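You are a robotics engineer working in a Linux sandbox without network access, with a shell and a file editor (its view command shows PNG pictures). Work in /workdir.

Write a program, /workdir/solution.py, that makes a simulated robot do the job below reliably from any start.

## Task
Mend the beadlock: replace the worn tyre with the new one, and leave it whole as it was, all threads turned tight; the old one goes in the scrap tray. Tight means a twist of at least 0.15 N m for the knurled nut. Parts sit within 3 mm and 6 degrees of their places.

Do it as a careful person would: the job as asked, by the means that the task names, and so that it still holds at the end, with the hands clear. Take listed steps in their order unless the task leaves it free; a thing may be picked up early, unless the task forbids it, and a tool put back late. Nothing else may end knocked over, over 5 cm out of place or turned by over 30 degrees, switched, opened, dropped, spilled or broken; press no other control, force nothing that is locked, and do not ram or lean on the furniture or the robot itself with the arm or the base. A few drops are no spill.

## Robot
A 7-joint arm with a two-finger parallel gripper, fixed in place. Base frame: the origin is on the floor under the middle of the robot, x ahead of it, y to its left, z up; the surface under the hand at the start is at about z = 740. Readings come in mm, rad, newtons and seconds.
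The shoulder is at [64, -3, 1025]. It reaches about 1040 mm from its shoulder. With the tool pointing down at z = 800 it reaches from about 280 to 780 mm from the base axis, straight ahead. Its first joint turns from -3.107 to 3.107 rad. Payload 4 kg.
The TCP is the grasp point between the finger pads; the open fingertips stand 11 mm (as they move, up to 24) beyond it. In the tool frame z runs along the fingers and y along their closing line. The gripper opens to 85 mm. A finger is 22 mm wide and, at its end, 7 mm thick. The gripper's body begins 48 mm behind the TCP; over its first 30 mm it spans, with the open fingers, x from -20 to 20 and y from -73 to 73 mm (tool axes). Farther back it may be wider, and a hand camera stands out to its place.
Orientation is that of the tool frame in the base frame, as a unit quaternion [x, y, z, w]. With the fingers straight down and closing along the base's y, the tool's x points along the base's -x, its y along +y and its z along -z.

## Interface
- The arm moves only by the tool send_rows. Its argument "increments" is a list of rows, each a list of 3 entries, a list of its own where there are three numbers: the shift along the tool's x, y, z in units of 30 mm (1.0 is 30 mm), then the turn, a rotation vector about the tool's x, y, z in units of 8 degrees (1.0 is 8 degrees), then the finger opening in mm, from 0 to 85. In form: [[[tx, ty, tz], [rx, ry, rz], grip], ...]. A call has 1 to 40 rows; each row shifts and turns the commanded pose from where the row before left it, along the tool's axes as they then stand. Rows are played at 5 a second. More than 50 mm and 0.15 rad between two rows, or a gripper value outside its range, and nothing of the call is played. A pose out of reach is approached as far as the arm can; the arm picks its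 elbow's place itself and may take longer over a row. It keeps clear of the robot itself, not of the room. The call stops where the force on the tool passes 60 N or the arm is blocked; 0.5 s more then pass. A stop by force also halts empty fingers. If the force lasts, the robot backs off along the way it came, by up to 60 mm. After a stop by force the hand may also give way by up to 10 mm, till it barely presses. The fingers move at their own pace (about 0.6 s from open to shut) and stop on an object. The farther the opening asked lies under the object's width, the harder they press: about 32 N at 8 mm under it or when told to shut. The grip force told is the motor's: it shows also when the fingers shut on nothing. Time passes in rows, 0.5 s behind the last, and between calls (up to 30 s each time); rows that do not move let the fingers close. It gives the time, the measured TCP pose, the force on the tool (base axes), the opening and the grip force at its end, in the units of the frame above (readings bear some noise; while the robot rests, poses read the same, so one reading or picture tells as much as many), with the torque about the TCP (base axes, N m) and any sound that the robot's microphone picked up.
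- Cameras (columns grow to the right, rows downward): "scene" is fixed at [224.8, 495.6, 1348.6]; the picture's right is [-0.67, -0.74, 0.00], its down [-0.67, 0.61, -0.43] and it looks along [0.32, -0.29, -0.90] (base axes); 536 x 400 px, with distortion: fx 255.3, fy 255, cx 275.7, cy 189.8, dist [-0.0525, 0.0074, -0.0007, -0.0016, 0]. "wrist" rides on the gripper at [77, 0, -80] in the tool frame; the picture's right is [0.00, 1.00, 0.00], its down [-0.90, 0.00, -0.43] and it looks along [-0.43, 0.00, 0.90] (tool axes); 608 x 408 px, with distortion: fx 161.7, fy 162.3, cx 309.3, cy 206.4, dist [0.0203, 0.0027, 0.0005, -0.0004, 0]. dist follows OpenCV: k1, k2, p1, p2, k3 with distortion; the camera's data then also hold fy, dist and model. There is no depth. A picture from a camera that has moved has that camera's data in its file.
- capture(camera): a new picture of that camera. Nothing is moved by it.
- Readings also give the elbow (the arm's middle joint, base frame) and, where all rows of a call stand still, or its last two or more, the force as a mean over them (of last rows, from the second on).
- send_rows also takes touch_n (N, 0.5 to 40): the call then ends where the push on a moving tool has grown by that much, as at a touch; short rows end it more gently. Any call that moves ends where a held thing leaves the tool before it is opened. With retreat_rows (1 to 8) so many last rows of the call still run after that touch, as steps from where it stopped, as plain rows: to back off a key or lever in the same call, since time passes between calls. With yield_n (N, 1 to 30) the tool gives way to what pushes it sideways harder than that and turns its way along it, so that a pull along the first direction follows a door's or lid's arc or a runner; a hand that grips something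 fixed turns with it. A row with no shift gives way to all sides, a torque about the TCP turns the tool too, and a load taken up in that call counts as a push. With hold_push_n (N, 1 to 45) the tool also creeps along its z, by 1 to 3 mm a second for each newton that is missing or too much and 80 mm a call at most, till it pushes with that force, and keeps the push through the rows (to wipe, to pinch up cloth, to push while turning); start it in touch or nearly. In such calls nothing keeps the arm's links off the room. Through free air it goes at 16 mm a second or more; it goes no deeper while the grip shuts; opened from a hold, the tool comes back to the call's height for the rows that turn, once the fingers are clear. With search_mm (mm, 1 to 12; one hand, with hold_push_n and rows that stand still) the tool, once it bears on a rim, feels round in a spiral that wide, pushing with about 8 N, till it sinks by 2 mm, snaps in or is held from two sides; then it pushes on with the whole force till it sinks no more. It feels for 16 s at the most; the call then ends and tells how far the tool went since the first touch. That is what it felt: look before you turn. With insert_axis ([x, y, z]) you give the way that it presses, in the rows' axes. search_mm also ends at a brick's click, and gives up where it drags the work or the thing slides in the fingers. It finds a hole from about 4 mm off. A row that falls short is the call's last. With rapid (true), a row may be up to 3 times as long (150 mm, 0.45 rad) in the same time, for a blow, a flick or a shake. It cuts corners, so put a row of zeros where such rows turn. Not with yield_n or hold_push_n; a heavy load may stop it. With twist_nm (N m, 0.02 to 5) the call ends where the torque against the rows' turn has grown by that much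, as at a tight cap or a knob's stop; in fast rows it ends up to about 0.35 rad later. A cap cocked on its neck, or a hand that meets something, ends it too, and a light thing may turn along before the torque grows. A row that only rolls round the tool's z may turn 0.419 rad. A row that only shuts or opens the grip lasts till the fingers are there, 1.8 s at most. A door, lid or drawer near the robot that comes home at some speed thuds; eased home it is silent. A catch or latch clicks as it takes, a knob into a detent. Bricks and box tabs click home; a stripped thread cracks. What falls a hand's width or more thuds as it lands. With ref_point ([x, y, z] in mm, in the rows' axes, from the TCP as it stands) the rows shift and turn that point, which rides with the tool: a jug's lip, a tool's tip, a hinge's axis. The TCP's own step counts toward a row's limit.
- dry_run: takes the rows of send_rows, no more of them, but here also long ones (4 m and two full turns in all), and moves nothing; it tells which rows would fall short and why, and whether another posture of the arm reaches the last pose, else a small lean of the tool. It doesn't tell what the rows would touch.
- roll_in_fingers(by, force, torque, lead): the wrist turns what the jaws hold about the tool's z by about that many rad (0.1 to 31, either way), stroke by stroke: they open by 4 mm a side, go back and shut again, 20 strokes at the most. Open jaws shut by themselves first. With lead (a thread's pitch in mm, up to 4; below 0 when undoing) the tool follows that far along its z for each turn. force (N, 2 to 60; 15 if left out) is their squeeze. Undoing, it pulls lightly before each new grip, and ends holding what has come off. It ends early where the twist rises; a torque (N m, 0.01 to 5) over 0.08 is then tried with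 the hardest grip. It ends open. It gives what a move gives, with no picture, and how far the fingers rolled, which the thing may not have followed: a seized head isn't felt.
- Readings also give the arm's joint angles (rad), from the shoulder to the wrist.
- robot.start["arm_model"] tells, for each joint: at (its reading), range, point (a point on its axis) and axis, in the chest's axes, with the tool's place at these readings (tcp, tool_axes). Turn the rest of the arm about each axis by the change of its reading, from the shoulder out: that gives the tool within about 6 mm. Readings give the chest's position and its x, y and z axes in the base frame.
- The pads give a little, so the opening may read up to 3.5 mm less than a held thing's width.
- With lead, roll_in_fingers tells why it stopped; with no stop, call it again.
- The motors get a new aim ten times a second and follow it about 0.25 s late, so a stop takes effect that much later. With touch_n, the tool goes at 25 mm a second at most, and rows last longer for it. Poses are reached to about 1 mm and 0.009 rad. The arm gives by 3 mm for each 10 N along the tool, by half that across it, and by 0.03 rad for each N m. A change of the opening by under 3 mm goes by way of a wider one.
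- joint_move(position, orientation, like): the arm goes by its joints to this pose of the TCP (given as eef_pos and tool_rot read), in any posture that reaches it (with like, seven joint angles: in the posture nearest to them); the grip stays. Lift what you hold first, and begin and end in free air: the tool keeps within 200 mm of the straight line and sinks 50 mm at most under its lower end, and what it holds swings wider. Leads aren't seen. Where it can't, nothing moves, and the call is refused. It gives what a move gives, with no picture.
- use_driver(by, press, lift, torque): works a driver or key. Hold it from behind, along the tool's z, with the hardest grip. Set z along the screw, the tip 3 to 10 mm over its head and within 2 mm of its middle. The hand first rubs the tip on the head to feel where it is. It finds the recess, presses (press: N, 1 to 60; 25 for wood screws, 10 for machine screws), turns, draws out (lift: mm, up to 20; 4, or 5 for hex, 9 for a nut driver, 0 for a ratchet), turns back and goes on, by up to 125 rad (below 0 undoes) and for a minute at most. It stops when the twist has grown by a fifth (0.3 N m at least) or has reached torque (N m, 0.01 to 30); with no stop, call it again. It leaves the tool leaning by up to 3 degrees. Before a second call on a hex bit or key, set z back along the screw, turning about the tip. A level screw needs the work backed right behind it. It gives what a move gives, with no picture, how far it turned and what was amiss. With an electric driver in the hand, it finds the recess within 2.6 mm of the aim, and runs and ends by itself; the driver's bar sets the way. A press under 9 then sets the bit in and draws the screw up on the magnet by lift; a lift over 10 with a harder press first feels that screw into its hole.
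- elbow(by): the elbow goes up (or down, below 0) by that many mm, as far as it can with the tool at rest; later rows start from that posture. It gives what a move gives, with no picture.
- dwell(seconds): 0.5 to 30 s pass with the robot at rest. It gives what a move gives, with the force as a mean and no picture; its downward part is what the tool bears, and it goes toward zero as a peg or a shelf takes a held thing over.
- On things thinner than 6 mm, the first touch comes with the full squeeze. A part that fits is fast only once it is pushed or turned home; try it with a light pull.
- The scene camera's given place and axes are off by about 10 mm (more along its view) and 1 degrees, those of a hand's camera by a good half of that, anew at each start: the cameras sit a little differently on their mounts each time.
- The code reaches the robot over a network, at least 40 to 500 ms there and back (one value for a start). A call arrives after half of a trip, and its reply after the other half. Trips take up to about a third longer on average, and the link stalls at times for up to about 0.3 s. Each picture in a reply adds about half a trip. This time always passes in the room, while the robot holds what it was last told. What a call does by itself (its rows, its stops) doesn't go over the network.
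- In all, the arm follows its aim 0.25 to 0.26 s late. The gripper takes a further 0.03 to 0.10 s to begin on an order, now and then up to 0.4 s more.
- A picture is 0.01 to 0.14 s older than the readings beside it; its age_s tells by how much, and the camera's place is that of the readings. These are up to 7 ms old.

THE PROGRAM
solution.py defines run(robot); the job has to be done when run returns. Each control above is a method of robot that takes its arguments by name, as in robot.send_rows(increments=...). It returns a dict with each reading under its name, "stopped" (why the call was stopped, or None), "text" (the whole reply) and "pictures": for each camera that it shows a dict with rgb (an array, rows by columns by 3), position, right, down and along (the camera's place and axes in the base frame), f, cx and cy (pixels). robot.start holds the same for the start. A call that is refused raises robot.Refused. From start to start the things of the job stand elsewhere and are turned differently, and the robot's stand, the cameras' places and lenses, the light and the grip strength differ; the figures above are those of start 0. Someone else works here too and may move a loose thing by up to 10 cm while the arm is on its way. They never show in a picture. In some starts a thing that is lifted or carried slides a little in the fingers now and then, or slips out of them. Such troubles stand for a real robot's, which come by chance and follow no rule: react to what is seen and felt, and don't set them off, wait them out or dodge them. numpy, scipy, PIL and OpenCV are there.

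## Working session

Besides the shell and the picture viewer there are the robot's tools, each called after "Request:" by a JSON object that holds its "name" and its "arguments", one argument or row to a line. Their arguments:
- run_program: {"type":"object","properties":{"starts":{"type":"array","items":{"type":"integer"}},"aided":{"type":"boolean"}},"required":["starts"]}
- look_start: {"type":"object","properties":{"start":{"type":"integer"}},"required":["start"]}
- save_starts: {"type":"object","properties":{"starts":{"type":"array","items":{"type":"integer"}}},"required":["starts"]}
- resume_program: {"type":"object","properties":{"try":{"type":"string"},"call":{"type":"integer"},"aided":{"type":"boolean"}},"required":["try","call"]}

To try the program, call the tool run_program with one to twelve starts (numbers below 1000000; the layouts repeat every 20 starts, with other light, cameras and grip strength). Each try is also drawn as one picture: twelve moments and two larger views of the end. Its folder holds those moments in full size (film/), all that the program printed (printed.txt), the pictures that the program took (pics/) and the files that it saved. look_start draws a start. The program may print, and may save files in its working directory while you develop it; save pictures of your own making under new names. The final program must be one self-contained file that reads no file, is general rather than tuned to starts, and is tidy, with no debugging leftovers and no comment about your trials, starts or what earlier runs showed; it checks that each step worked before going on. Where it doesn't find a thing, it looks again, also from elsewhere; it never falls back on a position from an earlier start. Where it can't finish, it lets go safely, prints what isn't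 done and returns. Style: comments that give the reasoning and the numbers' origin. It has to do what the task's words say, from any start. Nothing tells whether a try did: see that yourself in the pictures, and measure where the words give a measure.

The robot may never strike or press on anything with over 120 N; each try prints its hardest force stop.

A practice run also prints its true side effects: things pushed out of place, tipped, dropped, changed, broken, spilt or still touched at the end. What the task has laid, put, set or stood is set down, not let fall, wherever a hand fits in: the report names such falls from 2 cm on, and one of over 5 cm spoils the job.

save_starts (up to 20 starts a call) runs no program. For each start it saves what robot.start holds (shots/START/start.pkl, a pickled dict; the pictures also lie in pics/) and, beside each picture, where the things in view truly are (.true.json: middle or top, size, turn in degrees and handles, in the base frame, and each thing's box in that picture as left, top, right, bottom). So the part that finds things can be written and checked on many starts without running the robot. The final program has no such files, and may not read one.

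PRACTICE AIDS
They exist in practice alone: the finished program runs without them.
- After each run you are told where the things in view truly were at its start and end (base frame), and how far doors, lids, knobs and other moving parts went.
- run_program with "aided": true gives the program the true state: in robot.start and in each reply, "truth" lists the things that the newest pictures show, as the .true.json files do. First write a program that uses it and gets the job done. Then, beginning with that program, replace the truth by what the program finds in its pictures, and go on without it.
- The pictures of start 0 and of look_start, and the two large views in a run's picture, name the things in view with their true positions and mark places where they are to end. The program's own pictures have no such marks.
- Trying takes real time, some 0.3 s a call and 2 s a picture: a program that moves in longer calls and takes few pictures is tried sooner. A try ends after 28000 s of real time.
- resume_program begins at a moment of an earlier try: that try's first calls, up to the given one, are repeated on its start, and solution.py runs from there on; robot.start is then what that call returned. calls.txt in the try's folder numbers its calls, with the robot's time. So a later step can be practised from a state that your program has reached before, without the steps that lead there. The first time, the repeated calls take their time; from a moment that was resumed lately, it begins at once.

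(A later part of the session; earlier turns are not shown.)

View /workdir/v/t.png

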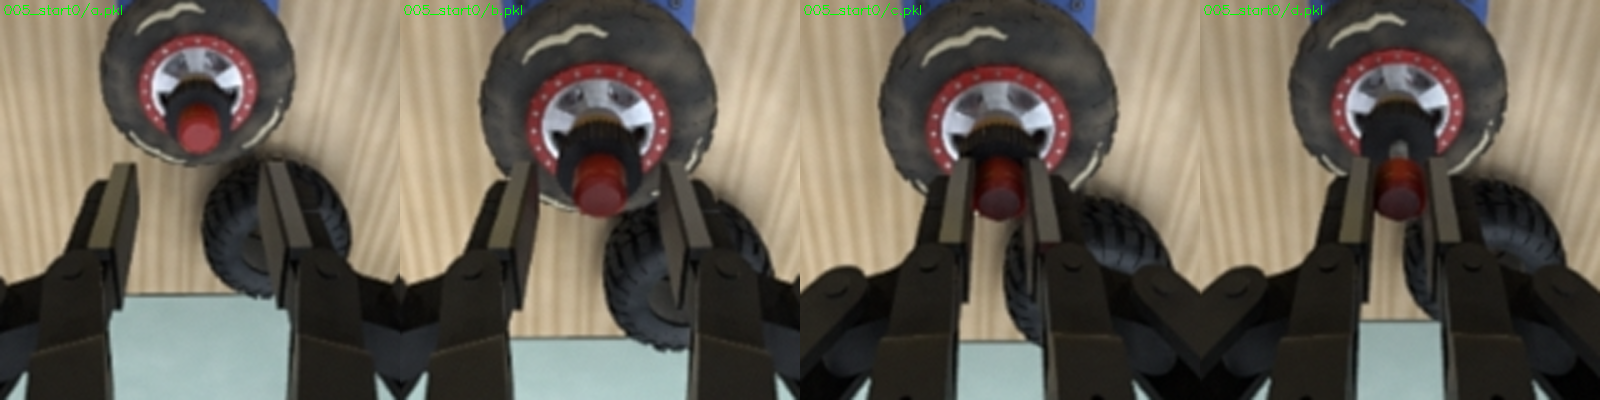

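```bash
cd /workdir; grep -e "^dwell" runs/005_start0/printed.txt | cut -c1-100; cat > base.py <<'E'
import numpy as np, cv2, pickle
from scipy.spatial.transform import Rotation as Rot

def down(yaw, lean=0.0):
    c,s=np.cos(yaw),np.sin(yaw)
    R=np.array([[c,s,0],[s,-c,0],[0,0,-1.]])
    return R@Rot.from_rotvec([0,lean,0]).as_matrix()
def tip(w): return float(np.interp(w,[0,17,30,45,60,73,85],[24.3,24.2,23.4,21.8,18.9,15.4,11]))
SKIP=('t:','eef_pos','tool_rot','wrist_force','torque','grip_width','grasp_force','joint angles','elbow','chest','joints allow','mean force')
class Arm:
    def __init__(s,robot,g=85.):
        s.r=robot; s.take(robot.start); s.g=g; s.sync()
    def sync(s): s.cp=s.p.copy(); s.cR=s.R.copy()
    def take(s,o):
        s.o=o
        if 'eef_pos' in o:
            s.p=np.array(o['eef_pos'],float); s.R=Rot.from_quat(o['tool_rot']).as_matrix()
        return o
    def rows(s,p,R,g,step=40.,astep=0.13,hold=0):
        d=np.asarray(p,float)-s.cp
        rv=Rot.from_matrix(s.cR.T@R).as_rotvec()
        n=max(1,int(np.ceil(max(np.linalg.norm(d)/step,np.linalg.norm(rv)/astep))))
        out=[];Rc=s.cR.copy();dR=Rot.from_rotvec(rv/n).as_matrix()
        for i in range(n):
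            out.append([(Rc.T@d/n/30).tolist(),(rv/n/np.radians(8)).tolist(),float(g)])
            Rc=Rc@dR
        return out+[[[0,0,0],[0,0,0],float(g)]]*hold
    def go(s,p,R=None,g=None,step=40.,astep=0.13,hold=0,**kw):
        R=s.cR if R is None else R
        if g is not None: s.g=g
        rows=s.rows(p,R,s.g,step,astep,hold)
        while rows:
            o=s.take(s.r.send_rows(increments=rows[:40],**kw)); rows=rows[40:]
            if o['stopped']: break
        p=np.array(p,float)
        if o['stopped']:
            d=p-s.cp; n=np.linalg.norm(d)
            if n>1e-6 and np.allclose(R,s.cR,atol=.02) and not any(k in kw for k in('hold_push_n','yield_n')): s.cp=s.cp+d/n*((s.p-s.cp)@d/n)
            else: s.sync()
        elif any(k in kw for k in('hold_push_n','yield_n')): s.cp=s.p.copy(); s.cR=R
        else: s.cp=p; s.cR=R
        s.say('go',p)
        return o
    def jm(s,p,R,like=None):
        kw={} if like is None else dict(like=list(like))
        s.take(s.r.joint_move(position=[float(x) for x in p],orientation=Rot.from_matrix(R).as_quat().tolist(),**kw))
        s.cp=np.array(p,float); s.cR=R; s.say('jm',p); print('  q',s.o['joint angles'])
    def say(s,t,p=None):
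        o=s.o
        rv=Rot.from_matrix(s.R@down(0).T).as_rotvec()
        print(t,'' if p is None else np.round(p,1),'->',o['eef_pos'],'yaw %.3f'%np.arctan2(s.R[1,0],s.R[0,0]),'F',o.get('mean force',o.get('wrist_force')),'T',o.get('torque'),'w',o['grip_width'],o['grasp_force'],'t',o['t'],'|',' / '.join(l for l in o['text'].split('\n') if not l.startswith(SKIP)))
    def snap(s,name,cam='wrist'):
        o=s.r.capture(camera=cam)
        pic=dict(o['pictures'][cam]); pic['p']=s.p.copy(); pic['R']=s.R.copy(); pic['truth']=o.get('truth'); pic['w']=s.o['grip_width']
        pickle.dump(pic,open(name+'.pkl','wb'))
        if o.get('truth'): print('  truth',[(t['name'],t.get('centre'),t['yaw'],t.get('tilt')) for t in o['truth'] if any(k in t['name'] for k in('rim','knurl','hub','tyre'))])
        return pic
    def rel(s,d,g=None,step=40.,hold=0,**kw):
        return s.go(s.cp+np.array(d,float),s.cR,g,step=step,hold=hold,**kw)
    def grip(s,g,n=3):
        s.g=g
        s.take(s.r.send_rows(increments=[[[0,0,0],[0,0,0],float(g)]]*n)); s.say('grip')
    def roll(s,**kw):
        s.take(s.r.roll_in_fingers(**kw)); s.say('roll'); s.sync()
E
cat > e1.py <<'E'
def run(robot):
    a=Arm(robot,0)
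    W=np.array([330,517,0.])
    R=down(0)
    a.rel([0,0,30])
    a.jm([270,380,880],R)
    a.go([270,380,770],R)
    a.rel([0,0,-12],step=1,touch_n=4)
    a.grip(30)
    a.rel([0,0,130])
    a.go(W+[-77,0,900],R,45); a.go(W+[-77,0,850],R,45,hold=1); a.snap('top')
    a.go(W+[0,0,900],R,45)
    R2=down(0,-0.7)
    a.go(W+[10,0,880],R2,85,hold=1); a.snap('side')
    a.go(W+[0,0,900],R,45)
    a.go(W+[0,0,825.5+23.4],R,45,hold=1)
    a.snap('a')
    a.grip(0)
    a.snap('b')
    for i in range(6):
        a.roll(by=-3.14,force=30,lead=-1.25)
        a.snap('r%d'%i)
E
cat base.py e1.py > solution.py
```

```text
dwell None -> [329.7, 400.2, 768.6] F [0.1, 0.7, 0.6] T [0.04, 0.02, 0.02] w 85.4 0.1 t 18.0 stop No
dwell None -> [330.2, 399.7, 758.9] F [0.4, 0.7, -0.2] T [0.01, 0.01, 0.0] w 60.4 0.1 t 30.3 stop No
dwell None -> [329.7, 400.0, 762.0] F [0.0, 0.0, -0.3] T [0.01, 0.03, -0.02] w 45.2 0.1 t 42.0 stop 
dwell None -> [330.4, 400.4, 763.4] F [1.2, -0.7, -0.3] T [0.02, -0.01, 0.02] w 30.5 0.0 t 53.4 stop
dwell None -> [330.7, 399.5, 764.3] F [-0.1, -0.3, -0.3] T [-0.01, -0.01, -0.01] w 17.3 0.0 t 64.7 s
dwell None -> [330.1, 400.1, 763.9] F [-0.6, 0.9, 0.5] T [-0.01, 0.0, 0.01] w 0.1 23.5 t 75.9 stop N
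```

Request:
{"name": "resume_program", "arguments": {
  "try": "runs/005_start0",
  "call": 66,
  "aided": true
}}

```text
start 0: the program ran to its end; ended at 294 s after 29 calls; force stops 0; side effects: none; picture: runs/006_start0/film.png
truly, at the start (base frame, mm): inner rim middle [330.0, 517.0, 772.0], turned 0.0 degrees; new tyre middle [197.0, 461.0, 762.0], turned 83.0 degrees; outer rim middle [330.0, 517.0, 806.0], turned 0.0 degrees; knurled nut middle [330.0, 517.0, 830.0], turned 0.0 degrees; hub cap middle [330.0, 517.0, 842.0], turned 0.0 degrees; worn tyre middle [330.0, 517.0, 785.0], turned 0.0 degrees; scrap tray top [503.0, 573.0, 744.0], turned 35.0 degrees
truly, at the end (base frame, mm): inner rim middle [330.0, 517.0, 772.0], turned 0.0 degrees; new tyre middle [197.0, 461.0, 762.0], turned 83.0 degrees; outer rim middle [330.0, 517.0, 806.0], turned 0.0 degrees; brass hub weight middle [330.0, 517.0, 820.0], turned 0.0 degrees; knurled nut middle [330.0, 517.0, 833.0], turned -1.0 degrees; hub cap middle [271.0, 381.0, 746.0], turned 0.0 degrees; worn tyre middle [330.0, 517.0, 785.0], turned 0.0 degrees; scrap tray top [503.0, 573.0, 744.0], turned 35.0 degrees; scrap tray middle [503.0, 573.0, 753.0], turned 35.0 degrees; leaflet middle [407.0, 851.0, 873.0], turned 10.0 degrees; green jerry can middle [694.0, 567.0, 764.0], turned -7.0 degrees; thumb nut middle [707.0, 497.0, 748.0], turned 0.0 degrees; sand ladder middle [720.0, 433.0, 752.0], turned 0.0 degrees; ladder rest middle [720.0, 402.0, 745.0], turned 0.0 degrees; sand ladder middle [720.0, 371.0, 752.0], turned 0.0 degrees; red jerry can middle [760.0, 560.0, 764.0], turned 4.0 degrees
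'hub cap', [271.0, 381.0, 746.0], 0.0, 0), ('worn tyre', [330.0, 517.0, 785.0], 0.0, 0)]
roll  -> [330.7, 517.7, 850.9] yaw -2.110 F [0.02, 0.01, 0.1] T [-0.01, -0.01, -0.03] w 44.7 0.1 t 168.9 | fingers rolled: -3.142 / strokes: 2
  truth [('inner rim', [330.0, 517.0, 772.0], 0.0, 0), ('new tyre', [197.0, 461.0, 762.0], 83.0, 0), ('outer rim', [330.0, 517.0, 806.0], 0.0, 0), ('brass hub weight', [330.0, 517.0, 820.0], 0.0, 0), ('knurled nut', [330.0, 517.0, 831.0], 0.0, 0), ('hub cap', [271.0, 381.0, 746.0], 0.0, 0), ('worn tyre', [330.0, 517.0, 785.0], 0.0, 0)]
roll  -> [331.2, 516.8, 852.2] yaw -2.113 F [-0.36, 0.22, -0.19] T [0.01, -0.01, 0.02] w 44.7 0.1 t 200.3 | fingers rolled: -3.142 / strokes: 3
  truth [('inner rim', [330.0, 517.0, 772.0], 0.0, 0), ('new tyre', [197.0, 461.0, 762.0], 83.0, 0), ('outer rim', [330.0, 517.0, 806.0], 0.0, 0), ('brass hub weight', [330.0, 517.0, 820.0], 0.0, 0), ('knurled nut', [330.0, 517.0, 831.0], 180.0, 0), ('hub cap', [271.0, 381.0, 746.0], 0.0, 0), ('worn tyre', [330.0, 517.0, 785.0], 0.0, 0)]
roll  -> [330.3, 517.0, 852.7] yaw -2.108 F [0.1, -0.04, -0.16] T [0.01, 0.0, 0.02] w 44.7 0.1 t 231.4 | fingers rolled: -3.142 / strokes: 3
  truth [('inner rim', [330.0, 517.0, 772.0], 0.0, 0), ('new tyre', [197.0, 461.0, 762.0], 83.0, 0), ('outer rim', [330.0, 517.0, 806.0], 0.0, 0), ('brass hub weight', [330.0, 517.0, 820.0], 0.0, 0), ('knurled nut', [330.0, 517.0, 832.0], 0.0, 0), ('hub cap', [271.0, 381.0, 746.0], 0.0, 0), ('worn tyre', [330.0, 517.0, 785.0], 0.0, 0)]
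roll  -> [330.3, 516.7, 853.9] yaw -2.103 F [-0.08, 0.13, -0.22] T [-0.01, 0.01, 0.03] w 44.7 0.1 t 262.4 | fingers rolled: -3.142 / strokes: 3
  truth [('inner rim', [330.0, 517.0, 772.0], 0.0, 0), ('new tyre', [197.0, 461.0, 762.0], 83.0, 0), ('outer rim', [330.0, 517.0, 806.0], 0.0, 0), ('brass hub weight', [330.0, 517.0, 820.0], 0.0, 0), ('knurled nut', [330.0, 517.0, 832.0], 180.0, 0), ('hub cap', [271.0, 381.0, 746.0], 0.0, 0), ('worn tyre', [330.0, 517.0, 785.0], 0.0, 0)]
roll  -> [330.3, 517.3, 854.9] yaw -2.106 F [0.09, -0.04, 0.17] T [-0.01, -0.01, 0.03] w 44.7 0.1 t 293.9 | fingers rolled: -3.142 / strokes: 3
  truth [('inner rim', [330.0, 517.0, 772.0], 0.0, 0), ('new tyre', [197.0, 461.0, 762.0], 83.0, 0), ('outer rim', [330.0, 517.0, 806.0], 0.0, 0), ('brass hub weight', [330.0, 517.0, 820.0], 0.0, 0), ('knurled nut', [330.0, 517.0, 833.0], -1.0, 0), ('hub cap', [271.0, 381.0, 746.0], 0.0, 0), ('worn tyre', [330.0, 517.0, 785.0], 0.0, 0)]
```

```bash
cd /workdir; grep -v truth runs/006_start0/printed.txt | head -20 | cut -c1-250; python3 - <<'E'
import pickle,cv2,numpy as np
def L(n,box,s=4):
    im=pickle.load(open(f'runs/006_start0/{n}.pkl','rb'))['rgb'][...,::-1]
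    x,y=box; im=im[y:y+130,x:x+130]
    im=(255*(im/255.)**0.7).astype(np.uint8)
    return cv2.resize(im,None,fx=s,fy=s,interpolation=cv2.INTER_CUBIC)
cv2.imwrite('v/t.png',np.vstack([np.hstack([L('top',(245,70)),L('side',(245,180)),L('a',(245,180))]),np.hstack([L('b',(245,180)),L('r0',(245,180)),L('r5',(245,180))])]))
E
```

```text
go [328.7 516.6 907. ] -> [328.9, 515.3, 907.6] yaw 0.002 F [1.0, 0.2, 0.2] T [0.02, 0.0, -0.03] w 16.7 32.3 t 105.2 | 
jm [270 380 880] -> [269.9, 379.2, 880.3] yaw -0.004 F [-0.1, -0.6, 0.5] T [0.02, 0.02, -0.02] w 16.7 32.0 t 107.7 | 
  q [1.196, 0.487, 0.194, 1.808, -0.124, 0.857, -0.949]
go [270. 380. 770.] -> [269.7, 378.2, 770.7] yaw 0.002 F [-0.2, 0.5, 0.7] T [-0.01, 0.0, 0.0] w 16.7 31.6 t 109.1 | 
go [270. 380. 758.] -> [269.6, 380.9, 764.2] yaw 0.004 F [0.1, 0.1, 0.1] T [0.01, -0.02, 0.03] w 16.7 32.1 t 111.6 | stopped in row 8: the force on the tool changed by as much as was asked; the commanded pose now lies on the row's line, as far along 
grip  -> [269.7, 380.9, 764.2] yaw 0.002 F [-0.19, -0.11, -0.1] T [-0.01, 0.0, 0.0] w 29.9 0.1 t 113.2 | 
go [270.  380.  894.2] -> [268.9, 379.5, 895.9] yaw 0.004 F [-0.8, -0.4, 0.0] T [0.02, 0.02, -0.01] w 29.9 0.0 t 114.9 | 
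go [253. 517. 900.] -> [251.9, 517.5, 900.6] yaw 0.004 F [-0.4, 0.1, -0.3] T [0.01, -0.04, -0.03] w 44.7 0.1 t 116.5 | 
go [253. 517. 850.] -> [253.2, 517.3, 849.7] yaw 0.002 F [0.5, -0.8, 0.2] T [0.04, 0.02, 0.02] w 44.7 0.1 t 117.9 | 
go [330. 517. 900.] -> [330.0, 517.3, 900.5] yaw 0.004 F [0.3, 0.2, 0.1] T [-0.01, 0.03, 0.0] w 44.7 0.0 t 119.8 | 
go [340. 517. 880.] -> [339.7, 516.8, 880.2] yaw 0.000 F [0.7, 0.5, -1.3] T [0.02, 0.0, -0.03] w 84.9 0.0 t 122.1 | 
go [330. 517. 900.] -> [331.8, 516.6, 900.8] yaw -0.000 F [-0.1, 0.2, 0.2] T [0.04, 0.03, 0.02] w 44.8 0.0 t 124.5 | 
go [330.  517.  848.9] -> [329.9, 517.1, 849.4] yaw 0.000 F [-0.7, 0.1, -0.7] T [0.0, 0.02, -0.01] w 44.8 0.1 t 126.0 | 
grip  -> [330.0, 516.9, 849.5] yaw 0.000 F [0.11, -0.17, 0.21] T [-0.01, -0.04, -0.02] w 29.9 31.8 t 128.0 | 
roll  -> [330.3, 517.0, 850.4] yaw 3.126 F [-0.03, 0.18, -0.06] T [0.0, 0.0, -0.03] w 44.7 0.1 t 147.7 | fingers rolled: -3.142 / strokes: 3
roll  -> [330.7, 517.7, 850.9] yaw -2.110 F [0.02, 0.01, 0.1] T [-0.01, -0.01, -0.03] w 44.7 0.1 t 168.9 | fingers rolled: -3.142 / strokes: 2
roll  -> [331.2, 516.8, 852.2] yaw -2.113 F [-0.36, 0.22, -0.19] T [0.01, -0.01, 0.02] w 44.7 0.1 t 200.3 | fingers rolled: -3.142 / strokes: 3
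roll  -> [330.3, 517.0, 852.7] yaw -2.108 F [0.1, -0.04, -0.16] T [0.01, 0.0, 0.02] w 44.7 0.1 t 231.4 | fingers rolled: -3.142 / strokes: 3
roll  -> [330.3, 516.7, 853.9] yaw -2.103 F [-0.08, 0.13, -0.22] T [-0.01, 0.01, 0.03] w 44.7 0.1 t 262.4 | fingers rolled: -3.142 / strokes: 3
roll  -> [330.3, 517.3, 854.9] yaw -2.106 F [0.09, -0.04, 0.17] T [-0.01, -0.01, 0.03] w 44.7 0.1 t 293.9 | fingers rolled: -3.142 / strokes: 3
```

View /workdir/v/t.png

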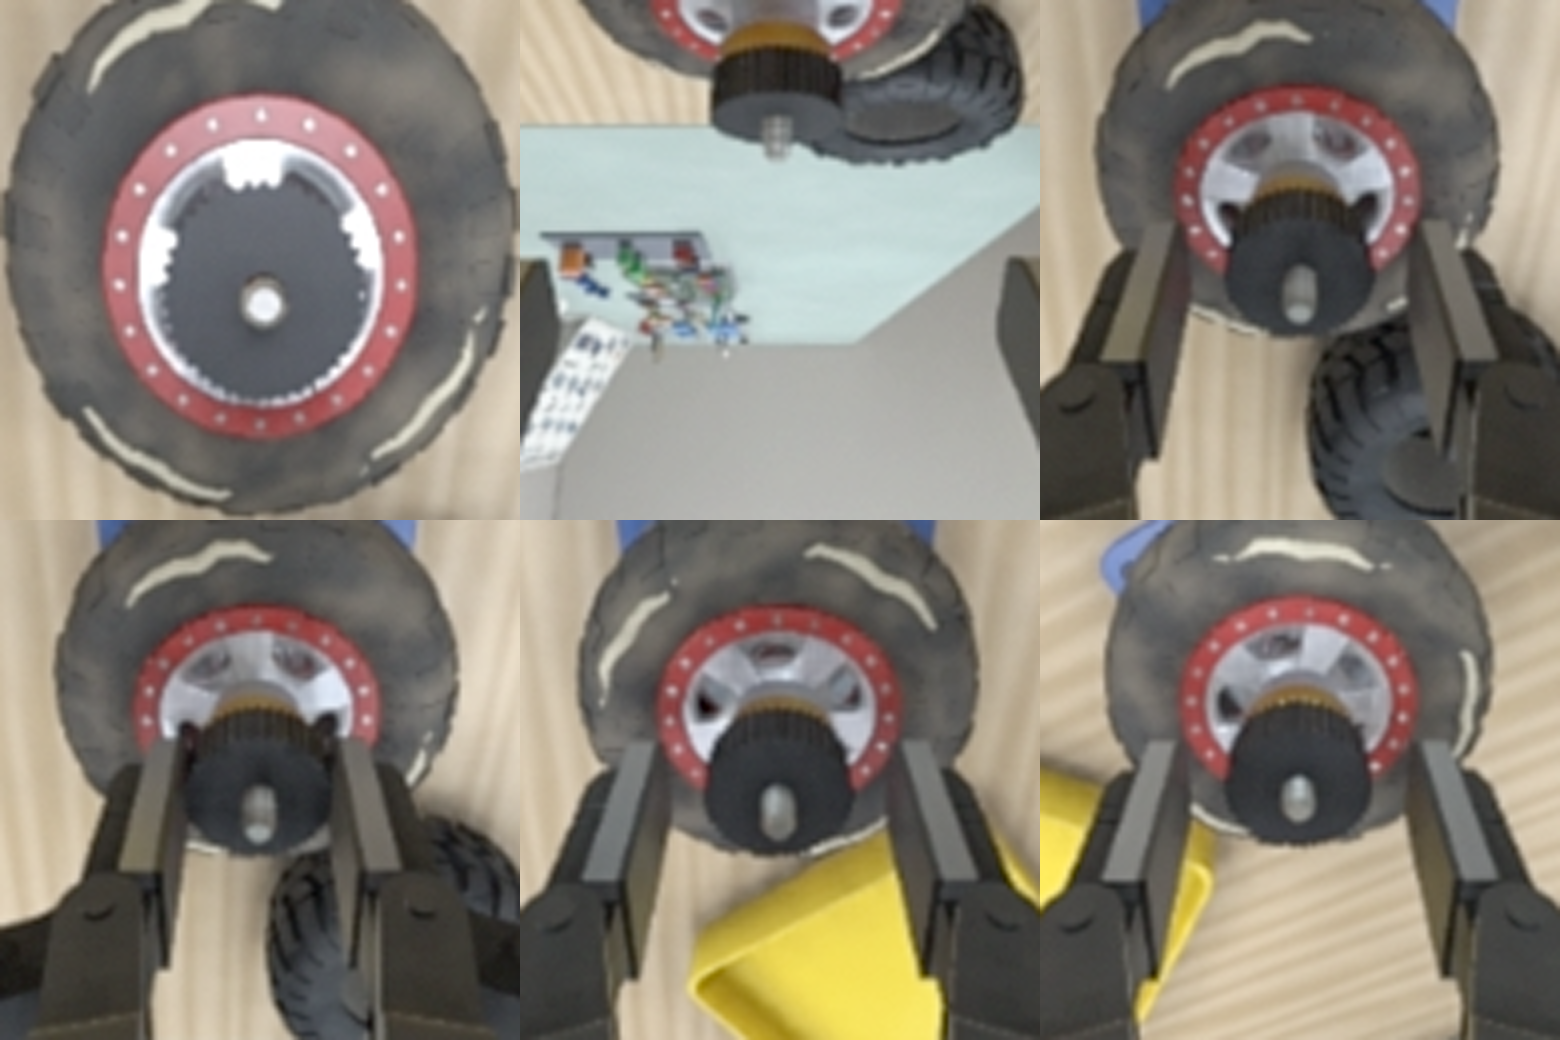

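```bash
cd /workdir; cat > e1.py <<'E'
def run(robot):
    a=Arm(robot,45)
    W=np.array([330,517,0.])
    z=852.0
    a.go(W+[0,0,900])
    a.jm(W+[0,0,900],down(-1.2),like=[1.1,0.7,0,1.3,0,1.1,-2.3])
    a.go(W+[0,0,z],down(-1.2),40)
    N=10; da=0.41; ST=N*da
    for i in range(24):
        a.grip(0,1)
        dz=ST/2/np.pi*1.0
        a.take(robot.send_rows(increments=[[[0,0,-dz/N/30],[0,0,-da/np.radians(8)],0]]*N+[[[0,0,0],[0,0,0],0]]*2)); a.say('turn')
        a.cp[2]+=dz; a.cR=down(-1.2+ST)
        o=a.rel([0,0,2],hold=3)
        if o['mean force'][2]>-2.5:
            o=a.rel([0,0,2],hold=3)
            if o['mean force'][2]>-2.5: break
            a.rel([0,0,-2])
        a.rel([0,0,-2])
        a.grip(40,1)
        a.take(robot.send_rows(increments=[[[0,0,0],[0,0,da/np.radians(8)],40]]*N)); a.say('back'); a.cR=down(-1.2)
    a.snap('a')
    for i in range(4): a.rel([0,0,3],hold=3)
    a.snap('b')
E
cat base.py e1.py > solution.py
```

```text
(no output)
```

Request:
{"name": "resume_program", "arguments": {
  "try": "runs/006_start0",
  "call": 95,
  "aided": true
}}

```text
start 0: the program ran to its end; ended at 384 s after 37 calls; force stops 0; side effects: ty nut is still touched; picture: runs/007_start0/film.png
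truly, at the start (base frame, mm): inner rim middle [330.0, 517.0, 772.0], turned 0.0 degrees; new tyre middle [197.0, 461.0, 762.0], turned 83.0 degrees; outer rim middle [330.0, 517.0, 806.0], turned 0.0 degrees; knurled nut middle [330.0, 517.0, 830.0], turned 0.0 degrees; hub cap middle [330.0, 517.0, 842.0], turned 0.0 degrees; worn tyre middle [330.0, 517.0, 785.0], turned 0.0 degrees; scrap tray top [503.0, 573.0, 744.0], turned 35.0 degrees
truly, at the end (base frame, mm): inner rim middle [330.0, 517.0, 772.0], turned 0.0 degrees; new tyre middle [197.0, 461.0, 762.0], turned 83.0 degrees; outer rim middle [330.0, 517.0, 806.0], turned 0.0 degrees; brass hub weight middle [330.0, 517.0, 820.0], turned 0.0 degrees; knurled nut middle [330.0, 517.0, 853.0], turned 93.0 degrees; hub cap middle [271.0, 381.0, 746.0], turned 0.0 degrees; worn tyre middle [330.0, 517.0, 785.0], turned 0.0 degrees; scrap tray top [503.0, 573.0, 744.0], turned 35.0 degrees; scrap tray middle [503.0, 573.0, 753.0], turned 35.0 degrees; leaflet middle [407.0, 851.0, 873.0], turned 10.0 degrees; sand ladder middle [720.0, 433.0, 752.0], turned 0.0 degrees
yaw 2.899 F [0.3, -0.53, -0.33] T [0.0, 0.0, 0.01] w 40.1 0.0 t 349.5 | 
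back  -> [330.2, 517.0, 855.8] yaw -1.204 F [0.7, 0.6, -0.2] T [-0.02, 0.03, 0.0] w 40.1 0.1 t 353.5 | 
grip  -> [330.2, 517.0, 855.1] yaw -1.201 F [-0.39, -0.11, 0.15] T [0.03, -0.01, 0.02] w 29.2 31.5 t 354.9 | 
turn  -> [329.9, 516.9, 855.9] yaw 2.903 F [0.9, -1.52, 0.13] T [-0.12, -0.07, -0.01] w 29.2 32.1 t 359.3 | 
go [330.  517.  856.6] -> [330.0, 516.9, 855.9] yaw 2.901 F [2.83, -0.9, -3.68] T [-0.24, -0.02, 0.0] w 29.2 31.6 t 361.0 | 
go [330.  517.  854.6] -> [330.0, 516.9, 856.0] yaw 2.903 F [1.6, 0.4, 0.0] T [-0.27, -0.02, 0.02] w 29.2 31.9 t 362.0 | 
grip  -> [329.5, 517.1, 855.9] yaw 2.903 F [0.01, 0.02, -0.24] T [-0.01, -0.04, -0.03] w 39.5 0.1 t 363.2 | 
back  -> [329.8, 517.1, 855.9] yaw -1.204 F [-0.1, 0.1, -0.6] T [-0.01, 0.0, 0.0] w 39.5 0.1 t 367.3 | 
grip  -> [330.0, 516.9, 855.5] yaw -1.198 F [0.38, 0.32, 0.03] T [0.0, -0.08, 0.0] w 29.4 32.1 t 368.5 | 
turn  -> [330.0, 517.2, 856.8] yaw 2.901 F [0.39, -0.18, 0.05] T [0.01, -0.03, 0.02] w 29.4 32.0 t 373.1 | 
go [330.  517.  857.3] -> [330.0, 517.1, 858.9] yaw 2.899 F [0.07, -0.04, -0.12] T [-0.01, 0.01, -0.02] w 29.4 32.0 t 374.6 | 
go [330.  517.  859.3] -> [330.2, 517.0, 861.0] yaw 2.899 F [-0.1, -0.31, 0.01] T [0.03, -0.01, 0.01] w 29.4 31.7 t 376.3 | 
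  truth [('inner rim', [330.0, 517.0, 772.0], 0.0, 0), ('new tyre', [197.0, 461.0, 762.0], 83.0, 0), ('outer rim', [330.0, 517.0, 806.0], 0.0, 0), ('brass hub weight', [330.0, 517.0, 820.0], 0.0, 0), ('knurled nut', [330.0, 517.0, 841.0], 93.0, 0), ('hub cap', [271.0, 381.0, 746.0], 0.0, 0), ('worn tyre', [330.0, 517.0, 785.0], 0.0, 0)]
go [330.  517.  862.3] -> [330.1, 517.3, 863.3] yaw 2.899 F [0.05, 0.11, -0.26] T [-0.03, 0.01, 0.02] w 29.4 31.6 t 378.3 | 
go [330.  517.  865.3] -> [329.9, 517.2, 867.2] yaw 2.899 F [-0.11, -0.17, -0.21] T [0.01, 0.0, 0.06] w 29.4 32.3 t 380.0 | 
go [330.  517.  868.3] -> [329.9, 517.2, 870.0] yaw 2.899 F [0.25, -0.26, 0.04] T [-0.03, 0.04, -0.01] w 29.4 31.8 t 381.6 | 
go [330.  517.  871.3] -> [329.8, 517.0, 873.5] yaw 2.899 F [0.21, 0.03, 0.35] T [0.01, -0.02, 0.01] w 29.4 32.0 t 383.3 | 
  truth [('inner rim', [330.0, 517.0, 772.0], 0.0, 0), ('new tyre', [197.0, 461.0, 762.0], 83.0, 0), ('outer rim', [330.0, 517.0, 806.0], 0.0, 0), ('brass hub weight', [330.0, 517.0, 820.0], 0.0, 0), ('knurled nut', [330.0, 517.0, 853.0], 93.0, 0), ('hub cap', [271.0, 381.0, 746.0], 0.0, 0), ('worn tyre', [330.0, 517.0, 785.0], 0.0, 0)]
```

```bash
cd /workdir; tail -3 runs/006_start0/calls.txt; cut -c1-200 runs/007_start0/printed.txt | head -70
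```

```text
93 262.7 s capture
94 293.9 s roll_in_fingers
95 294.2 s capture
go [330. 517. 900.] -> [329.5, 517.8, 901.1] yaw -2.104 F [1.1, 0.1, -0.2] T [0.03, 0.01, -0.03] w 44.7 0.1 t 295.5 | 
jm [330. 517. 900.] -> [329.6, 517.1, 899.9] yaw -1.195 F [-0.1, -0.6, 0.4] T [0.02, 0.02, -0.02] w 44.7 0.1 t 310.8 | 
  q [1.108, 0.766, 0.04, 1.19, -0.028, 1.185, -2.264]
go [330. 517. 852.] -> [329.8, 516.4, 852.8] yaw -1.204 F [-0.3, 0.4, 1.0] T [0.0, -0.01, 0.0] w 39.9 0.1 t 312.0 | 
grip  -> [330.5, 516.3, 852.5] yaw -1.204 F [1.21, 1.19, 0.18] T [0.02, -0.03, 0.0] w 29.7 31.9 t 313.4 | 
turn  -> [329.9, 516.9, 853.0] yaw 2.901 F [-0.93, -1.23, 0.13] T [-0.04, -0.02, 0.01] w 29.7 32.3 t 318.3 | 
go [330.  517.  854.7] -> [329.9, 516.8, 853.0] yaw 2.899 F [-0.32, 0.15, -4.6] T [0.08, 0.02, 0.01] w 29.7 31.5 t 319.9 | 
go [330.  517.  852.7] -> [329.9, 516.9, 853.0] yaw 2.901 F [-1.3, -3.5, -0.4] T [0.09, 0.06, -0.05] w 29.7 30.9 t 320.9 | 
grip  -> [330.5, 517.9, 853.4] yaw 2.899 F [-0.07, -0.49, -0.27] T [0.01, 0.01, -0.01] w 40.4 0.0 t 322.1 | 
back  -> [330.3, 516.8, 853.8] yaw -1.204 F [0.2, 1.5, 0.1] T [-0.01, 0.01, 0.0] w 40.4 0.1 t 326.1 | 
grip  -> [330.5, 516.6, 853.5] yaw -1.198 F [0.38, -0.09, 0.34] T [0.03, -0.07, 0.02] w 30.0 31.3 t 327.3 | 
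turn  -> [330.3, 516.8, 854.2] yaw 2.899 F [0.58, -1.9, 0.68] T [-0.13, -0.1, 0.02] w 30.0 31.5 t 331.9 | 
go [330.  517.  855.3] -> [330.3, 516.9, 854.2] yaw 2.897 F [2.38, -0.78, -3.48] T [-0.22, -0.04, -0.02] w 30.0 31.7 t 333.5 | 
go [330.  517.  853.3] -> [330.3, 516.9, 854.2] yaw 2.897 F [2.3, -2.2, -0.1] T [-0.18, -0.03, -0.02] w 30.0 30.8 t 334.5 | 
grip  -> [329.2, 517.4, 854.3] yaw 2.897 F [0.63, -0.73, 0.06] T [0.01, 0.01, 0.01] w 39.3 0.1 t 335.8 | 
back  -> [329.9, 517.1, 854.2] yaw -1.203 F [0.8, 0.0, 0.0] T [-0.01, 0.04, 0.0] w 39.3 0.1 t 339.9 | 
grip  -> [329.9, 517.4, 854.0] yaw -1.201 F [0.24, 0.24, 0.26] T [0.01, -0.02, -0.03] w 30.0 31.4 t 341.2 | 
turn  -> [331.0, 516.9, 854.6] yaw 2.901 F [0.39, -1.56, 0.19] T [0.06, -0.01, 0.0] w 30.0 31.7 t 345.6 | 
go [330. 517. 856.] -> [330.9, 516.9, 854.6] yaw 2.899 F [1.6, -1.75, -4.16] T [0.18, -0.05, 0.0] w 30.0 31.7 t 347.2 | 
go [330. 517. 854.] -> [330.9, 516.9, 854.6] yaw 2.899 F [1.9, -4.1, 0.5] T [0.05, -0.06, 0.0] w 30.0 31.3 t 348.3 | 
grip  -> [330.0, 517.6, 854.9] yaw 2.899 F [0.3, -0.53, -0.33] T [0.0, 0.0, 0.01] w 40.1 0.0 t 349.5 | 
back  -> [330.2, 517.0, 855.8] yaw -1.204 F [0.7, 0.6, -0.2] T [-0.02, 0.03, 0.0] w 40.1 0.1 t 353.5 | 
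grip  -> [330.2, 517.0, 855.1] yaw -1.201 F [-0.39, -0.11, 0.15] T [0.03, -0.01, 0.02] w 29.2 31.5 t 354.9 | 
turn  -> [329.9, 516.9, 855.9] yaw 2.903 F [0.9, -1.52, 0.13] T [-0.12, -0.07, -0.01] w 29.2 32.1 t 359.3 | 
go [330.  517.  856.6] -> [330.0, 516.9, 855.9] yaw 2.901 F [2.83, -0.9, -3.68] T [-0.24, -0.02, 0.0] w 29.2 31.6 t 361.0 | 
go [330.  517.  854.6] -> [330.0, 516.9, 856.0] yaw 2.903 F [1.6, 0.4, 0.0] T [-0.27, -0.02, 0.02] w 29.2 31.9 t 362.0 | 
grip  -> [329.5, 517.1, 855.9] yaw 2.903 F [0.01, 0.02, -0.24] T [-0.01, -0.04, -0.03] w 39.5 0.1 t 363.2 | 
back  -> [329.8, 517.1, 855.9] yaw -1.204 F [-0.1, 0.1, -0.6] T [-0.01, 0.0, 0.0] w 39.5 0.1 t 367.3 | 
grip  -> [330.0, 516.9, 855.5] yaw -1.198 F [0.38, 0.32, 0.03] T [0.0, -0.08, 0.0] w 29.4 32.1 t 368.5 | 
turn  -> [330.0, 517.2, 856.8] yaw 2.901 F [0.39, -0.18, 0.05] T [0.01, -0.03, 0.02] w 29.4 32.0 t 373.1 | 
go [330.  517.  857.3] -> [330.0, 517.1, 858.9] yaw 2.899 F [0.07, -0.04, -0.12] T [-0.01, 0.01, -0.02] w 29.4 32.0 t 374.6 | 
go [330.  517.  859.3] -> [330.2, 517.0, 861.0] yaw 2.899 F [-0.1, -0.31, 0.01] T [0.03, -0.01, 0.01] w 29.4 31.7 t 376.3 | 
  truth [('inner rim', [330.0, 517.0, 772.0], 0.0, 0), ('new tyre', [197.0, 461.0, 762.0], 83.0, 0), ('outer rim', [330.0, 517.0, 806.0], 0.0, 0), ('brass hub weight', [330.0, 517.0, 820.0], 0.0, 0), 
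go [330.  517.  862.3] -> [330.1, 517.3, 863.3] yaw 2.899 F [0.05, 0.11, -0.26] T [-0.03, 0.01, 0.02] w 29.4 31.6 t 378.3 | 
go [330.  517.  865.3] -> [329.9, 517.2, 867.2] yaw 2.899 F [-0.11, -0.17, -0.21] T [0.01, 0.0, 0.06] w 29.4 32.3 t 380.0 | 
go [330.  517.  868.3] -> [329.9, 517.2, 870.0] yaw 2.899 F [0.25, -0.26, 0.04] T [-0.03, 0.04, -0.01] w 29.4 31.8 t 381.6 | 
go [330.  517.  871.3] -> [329.8, 517.0, 873.5] yaw 2.899 F [0.21, 0.03, 0.35] T [0.01, -0.02, 0.01] w 29.4 32.0 t 383.3 | 
  truth [('inner rim', [330.0, 517.0, 772.0], 0.0, 0), ('new tyre', [197.0, 461.0, 762.0], 83.0, 0), ('outer rim', [330.0, 517.0, 806.0], 0.0, 0), ('brass hub weight', [330.0, 517.0, 820.0], 0.0, 0), 
```

```bash
cd /workdir; tail -1 runs/007_start0/calls.txt; cat > e1.py <<'E'
def run(robot):
    a=Arm(robot,0)
    W=np.array([330,517,0.])
    R=down(0)
    def top(n,z=850):
        a.go(W+[-77,0,900],R,85); a.go(W+[-77,0,z],R,hold=1); a.snap('top'+n)
        a.go(W+[0,0,900],R)
        a.go(W+[10,0,860],down(0,-0.7),85,hold=1); a.snap('side'+n)
        a.go(W+[0,0,900],R)
    def park(x,y,z,g):
        a.go([a.cp[0],a.cp[1],900])
        a.go([x,y,900],R,astep=0.14)
        a.go([x,y,z+6],R,hold=1); a.snap('held%d'%g)
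        a.rel([0,0,-12],step=1,touch_n=4)
        a.grip(g,1)
        a.rel([0,0,130])
    park(330,380,764,45)
    top('0')
    a.go(W+[0,0,817.8+23.7],R,42,hold=1); a.snap('a')
    a.grip(0)
    a.rel([0,0,35],step=4,hold=2)
    park(390,380,764,42)
    top('1')
    a.go(W+[0,0,850],R,80,hold=1); a.snap('b')
    a.go(W+[0,0,815],R,80,step=1.5,touch_n=4)
    a.rel([0,0,10]); a.grip(60,1)
    a.go(W+[0,0,815],R,60,step=1.5,touch_n=4)
    a.rel([0,0,10]); a.grip(45,1)
    a.go(W+[0,0,815],R,45,step=1.5,touch_n=4)
    a.rel([0,0,10]); a.grip(28,1)
    a.go(W+[0,0,815],R,28,step=1.5,touch_n=4)
    a.snap('c')
    a.rel([0,0,1]); a.grip(0)
    a.snap('d')
E
cat base.py e1.py > solution.py
```

```text
132 383.6 s capture
```

Request:
{"name": "resume_program", "arguments": {
  "try": "runs/007_start0",
  "call": 132,
  "aided": true
}}

```text
start 0: the program ran to its end; ended at 463 s after 48 calls; force stops 0; side effects: ty outer is still touched; picture: runs/008_start0/film.png
truly, at the start (base frame, mm): inner rim middle [330.0, 517.0, 772.0], turned 0.0 degrees; new tyre middle [197.0, 461.0, 762.0], turned 83.0 degrees; outer rim middle [330.0, 517.0, 806.0], turned 0.0 degrees; knurled nut middle [330.0, 517.0, 830.0], turned 0.0 degrees; hub cap middle [330.0, 517.0, 842.0], turned 0.0 degrees; worn tyre middle [330.0, 517.0, 785.0], turned 0.0 degrees; scrap tray top [503.0, 573.0, 744.0], turned 35.0 degrees
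truly, at the end (base frame, mm): inner rim middle [330.0, 517.0, 773.0], turned 0.0 degrees; new tyre middle [197.0, 461.0, 762.0], turned 83.0 degrees; outer rim middle [330.0, 517.0, 806.0], turned 0.0 degrees; brass hub weight middle [391.0, 380.0, 743.0], turned 0.0 degrees; knurled nut middle [330.0, 380.0, 745.0], turned -73.0 degrees; hub cap middle [271.0, 381.0, 746.0], turned 0.0 degrees; worn tyre middle [330.0, 517.0, 786.0], turned 0.0 degrees; scrap tray middle [503.0, 573.0, 753.0], turned 35.0 degrees; leaflet middle [407.0, 851.0, 873.0], turned 10.0 degrees; sand ladder middle [720.0, 433.0, 752.0], turned 0.0 degrees; ladder rest middle [720.0, 402.0, 745.0], turned 0.0 degrees; sand ladder middle [720.0, 371.0, 752.0], turned 0.0 degrees; red jerry can middle [760.0, 560.0, 764.0], turned 4.0 degrees; thumb nut middle [765.0, 497.0, 748.0], turned 0.0 degrees; blue jerry can middle [760.0, 617.0, 764.0], turned 9.0 degrees
anged by as much as was asked; the commanded pose now lies on the row's line, as far along as the tool got
go [330.  517.  829.2] -> [329.8, 516.8, 830.0] yaw -0.000 F [0.7, -1.0, 0.2] T [0.0, -0.01, 0.0] w 80.3 0.0 t 446.3 | 
grip  -> [329.8, 516.9, 830.0] yaw -0.000 F [0.28, -0.14, -0.27] T [0.02, 0.0, 0.02] w 60.5 0.0 t 447.5 | 
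go [330. 517. 815.] -> [331.2, 516.7, 826.1] yaw -0.000 F [0.5, 0.0, 0.7] T [-0.01, 0.01, 0.01] w 60.5 0.3 t 449.6 | stopped in row 6: the force on the tool changed by as much as was asked; the commanded pose now lies on the row's line, as far along as the tool got
go [330.  517.  836.1] -> [329.8, 517.3, 836.4] yaw -0.000 F [-0.6, 0.2, -0.3] T [0.03, 0.02, -0.02] w 60.5 0.0 t 450.6 | 
grip  -> [329.9, 517.2, 836.3] yaw -0.000 F [0.29, -0.01, -0.06] T [0.02, 0.02, 0.0] w 45.5 0.2 t 451.8 | 
go [330. 517. 815.] -> [330.6, 516.7, 829.0] yaw -0.000 F [-0.8, -0.1, 0.1] T [0.05, -0.01, 0.0] w 45.5 0.1 t 454.2 | stopped in row 8: the force on the tool changed by as much as was asked; the commanded pose now lies on the row's line, as far along as the tool got
go [330. 517. 839.] -> [331.1, 517.2, 839.0] yaw -0.000 F [-0.2, -0.1, 0.6] T [0.01, 0.05, 0.01] w 45.5 0.1 t 455.2 | 
grip  -> [331.2, 517.2, 838.8] yaw -0.000 F [0.05, 0.12, -0.19] T [0.05, -0.02, 0.0] w 28.4 0.0 t 456.5 | 
go [330. 517. 815.] -> [330.7, 517.3, 830.4] yaw -0.000 F [-0.5, -0.3, 2.0] T [0.03, 0.0, 0.02] w 28.4 0.0 t 459.1 | stopped in row 9: the force on the tool changed by as much as was asked; the commanded pose now lies on the row's line, as far along as the tool got
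  truth [('inner rim', [330.0, 517.0, 773.0], 0.0, 0), ('new tyre', [197.0, 461.0, 762.0], 83.0, 0), ('outer rim', [330.0, 517.0, 806.0], 0.0, 0), ('brass hub weight', [391.0, 380.0, 743.0], 0.0, 0), ('knurled nut', [330.0, 380.0, 745.0], -73.0, 0), ('hub cap', [271.0, 381.0, 746.0], 0.0, 0), ('worn tyre', [330.0, 517.0, 786.0], 0.0, 0)]
go [330.  517.  831.4] -> [331.2, 516.6, 830.6] yaw -0.000 F [-0.2, -0.4, -0.4] T [0.0, 0.02, 0.02] w 28.4 0.1 t 460.6 | 
grip  -> [331.1, 516.7, 830.8] yaw -0.000 F [0.02, 0.18, 0.6] T [-0.05, -0.02, -0.02] w 20.2 31.3 t 462.2 | 
  truth [('inner rim', [330.0, 517.0, 773.0], 0.0, 0), ('new tyre', [197.0, 461.0, 762.0], 83.0, 0), ('outer rim', [330.0, 517.0, 806.0], 0.0, 0), ('brass hub weight', [391.0, 380.0, 743.0], 0.0, 0), ('knurled nut', [330.0, 380.0, 745.0], -73.0, 0), ('hub cap', [271.0, 381.0, 746.0], 0.0, 0), ('worn tyre', [330.0, 517.0, 786.0], 0.0, 0)]
```

```bash
cd /workdir; d=$(ls -d runs/* | tail -1); echo $d; grep -v truth $d/printed.txt | cut -c1-170 | tail -32; cat > crop.py <<'E'
import pickle,cv2,numpy as np,sys
# crop.py dir ncol size scale name:x:y ...
d,nc,sz,s=sys.argv[1],int(sys.argv[2]),int(sys.argv[3]),float(sys.argv[4])
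L=[]
for a in sys.argv[5:]:
    n,x,y=a.split(':');x=int(x)-sz//2;y=int(y)-sz//2
    im=pickle.load(open(f'{d}/{n}.pkl','rb'))['rgb'][...,::-1]
    im=cv2.copyMakeBorder(im,200,200,200,200,0)[y+200:y+200+sz,x+200:x+200+sz]
    im=(255*(im/255.)**0.75).astype(np.uint8)
    im=cv2.resize(im,None,fx=s,fy=s,interpolation=cv2.INTER_CUBIC); cv2.putText(im,n,(3,14),0,.5,(0,255,0),1); L.append(im)
while len(L)%nc: L.append(np.zeros_like(L[0]))
cv2.imwrite('v/t.png',np.vstack([np.hstack(L[i:i+nc]) for i in range(0,len(L),nc)]))
E
python3 crop.py $d 3 130 3.5 top0:310:135 side0:310:215 held42:310:240 top1:310:135 side1:310:215 d:310:240
```

```text
runs/008_start0
go [253. 517. 900.] -> [252.8, 517.3, 901.3] yaw 0.002 F [-0.1, 1.0, -0.6] T [-0.04, 0.02, 0.03] w 85.0 0.2 t 399.1 | 
go [253. 517. 850.] -> [253.6, 516.8, 851.0] yaw 0.002 F [1.0, 0.6, 0.5] T [0.01, 0.01, -0.01] w 85.0 0.0 t 400.5 | 
go [330. 517. 900.] -> [329.6, 516.8, 900.2] yaw 0.002 F [0.1, 0.3, -0.9] T [-0.02, -0.04, 0.0] w 85.0 0.1 t 402.4 | 
go [340. 517. 860.] -> [339.9, 516.7, 859.5] yaw -0.004 F [0.2, -0.3, -0.3] T [0.02, 0.0, 0.02] w 85.0 0.1 t 404.6 | 
go [330. 517. 900.] -> [331.3, 517.4, 899.6] yaw -0.000 F [0.5, 0.1, -0.3] T [-0.03, 0.01, 0.0] w 85.0 0.1 t 407.2 | 
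go [330.  517.  841.5] -> [330.5, 516.2, 841.2] yaw 0.000 F [0.6, -0.3, -0.4] T [-0.06, -0.01, -0.02] w 42.4 0.0 t 408.6 | 
grip  -> [330.3, 516.4, 841.4] yaw 0.000 F [0.15, 0.22, 0.26] T [-0.01, 0.02, 0.0] w 24.8 31.8 t 410.6 | 
go [330.  517.  876.5] -> [330.2, 516.6, 876.5] yaw 0.000 F [-0.28, -0.12, -0.01] T [0.02, -0.02, -0.02] w 24.8 31.9 t 413.6 | 
go [330. 517. 900.] -> [330.4, 517.7, 899.6] yaw 0.000 F [-0.5, 0.7, 0.2] T [0.01, -0.01, 0.01] w 24.8 31.8 t 414.6 | 
go [390. 380. 900.] -> [390.7, 379.9, 900.3] yaw 0.000 F [-0.2, -0.3, -0.2] T [0.02, -0.03, 0.0] w 24.8 32.0 t 417.1 | 
go [390. 380. 770.] -> [389.6, 378.4, 770.4] yaw 0.000 F [-0.8, 0.2, -0.6] T [0.02, -0.01, -0.02] w 24.8 31.9 t 419.6 | 
go [390. 380. 758.] -> [390.4, 379.7, 764.7] yaw 0.000 F [0.1, -0.2, 0.4] T [0.01, 0.02, 0.0] w 24.8 31.4 t 422.8 | stopped in row 9: the force on the tool changed by as 
grip  -> [390.4, 379.8, 764.7] yaw 0.000 F [0.2, -0.09, -0.24] T [0.02, 0.0, 0.02] w 42.0 0.1 t 424.0 | 
go [390.  380.  894.7] -> [390.0, 380.6, 893.9] yaw 0.000 F [-0.3, 0.5, -0.1] T [-0.01, 0.01, -0.01] w 42.0 0.1 t 426.4 | 
go [253. 517. 900.] -> [254.0, 515.3, 899.8] yaw 0.000 F [-1.4, -0.5, -0.8] T [0.0, 0.03, 0.02] w 84.9 0.0 t 429.0 | 
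go [253. 517. 850.] -> [254.0, 515.8, 848.6] yaw 0.000 F [0.6, -0.5, -0.7] T [0.02, -0.01, 0.03] w 84.9 0.1 t 431.1 | 
go [330. 517. 900.] -> [331.0, 517.8, 899.8] yaw -0.000 F [-0.4, 0.3, -0.3] T [-0.03, -0.05, -0.04] w 84.9 0.1 t 433.0 | 
go [340. 517. 860.] -> [340.8, 517.6, 859.2] yaw -0.003 F [-0.7, -0.3, -0.7] T [0.02, 0.01, 0.0] w 84.9 0.0 t 435.2 | 
go [330. 517. 900.] -> [330.4, 517.0, 900.1] yaw -0.000 F [0.1, 0.3, -0.1] T [-0.01, -0.05, -0.01] w 84.9 0.1 t 437.9 | 
go [330. 517. 850.] -> [330.1, 515.6, 849.2] yaw -0.000 F [-0.4, 0.2, 0.1] T [0.0, 0.05, -0.02] w 80.3 0.1 t 439.4 | 
go [330. 517. 815.] -> [330.9, 517.1, 819.2] yaw -0.000 F [-1.1, -0.5, 0.3] T [0.03, 0.0, 0.0] w 80.3 0.2 t 445.3 | stopped in row 23: the force on the tool changed by as
go [330.  517.  829.2] -> [329.8, 516.8, 830.0] yaw -0.000 F [0.7, -1.0, 0.2] T [0.0, -0.01, 0.0] w 80.3 0.0 t 446.3 | 
grip  -> [329.8, 516.9, 830.0] yaw -0.000 F [0.28, -0.14, -0.27] T [0.02, 0.0, 0.02] w 60.5 0.0 t 447.5 | 
go [330. 517. 815.] -> [331.2, 516.7, 826.1] yaw -0.000 F [0.5, 0.0, 0.7] T [-0.01, 0.01, 0.01] w 60.5 0.3 t 449.6 | stopped in row 6: the force on the tool changed by as
go [330.  517.  836.1] -> [329.8, 517.3, 836.4] yaw -0.000 F [-0.6, 0.2, -0.3] T [0.03, 0.02, -0.02] w 60.5 0.0 t 450.6 | 
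grip  -> [329.9, 517.2, 836.3] yaw -0.000 F [0.29, -0.01, -0.06] T [0.02, 0.02, 0.0] w 45.5 0.2 t 451.8 | 
go [330. 517. 815.] -> [330.6, 516.7, 829.0] yaw -0.000 F [-0.8, -0.1, 0.1] T [0.05, -0.01, 0.0] w 45.5 0.1 t 454.2 | stopped in row 8: the force on the tool changed by a
go [330. 517. 839.] -> [331.1, 517.2, 839.0] yaw -0.000 F [-0.2, -0.1, 0.6] T [0.01, 0.05, 0.01] w 45.5 0.1 t 455.2 | 
grip  -> [331.2, 517.2, 838.8] yaw -0.000 F [0.05, 0.12, -0.19] T [0.05, -0.02, 0.0] w 28.4 0.0 t 456.5 | 
go [330. 517. 815.] -> [330.7, 517.3, 830.4] yaw -0.000 F [-0.5, -0.3, 2.0] T [0.03, 0.0, 0.02] w 28.4 0.0 t 459.1 | stopped in row 9: the force on the tool changed by as
go [330.  517.  831.4] -> [331.2, 516.6, 830.6] yaw -0.000 F [-0.2, -0.4, -0.4] T [0.0, 0.02, 0.02] w 28.4 0.1 t 460.6 | 
grip  -> [331.1, 516.7, 830.8] yaw -0.000 F [0.02, 0.18, 0.6] T [-0.05, -0.02, -0.02] w 20.2 31.3 t 462.2 | 
```

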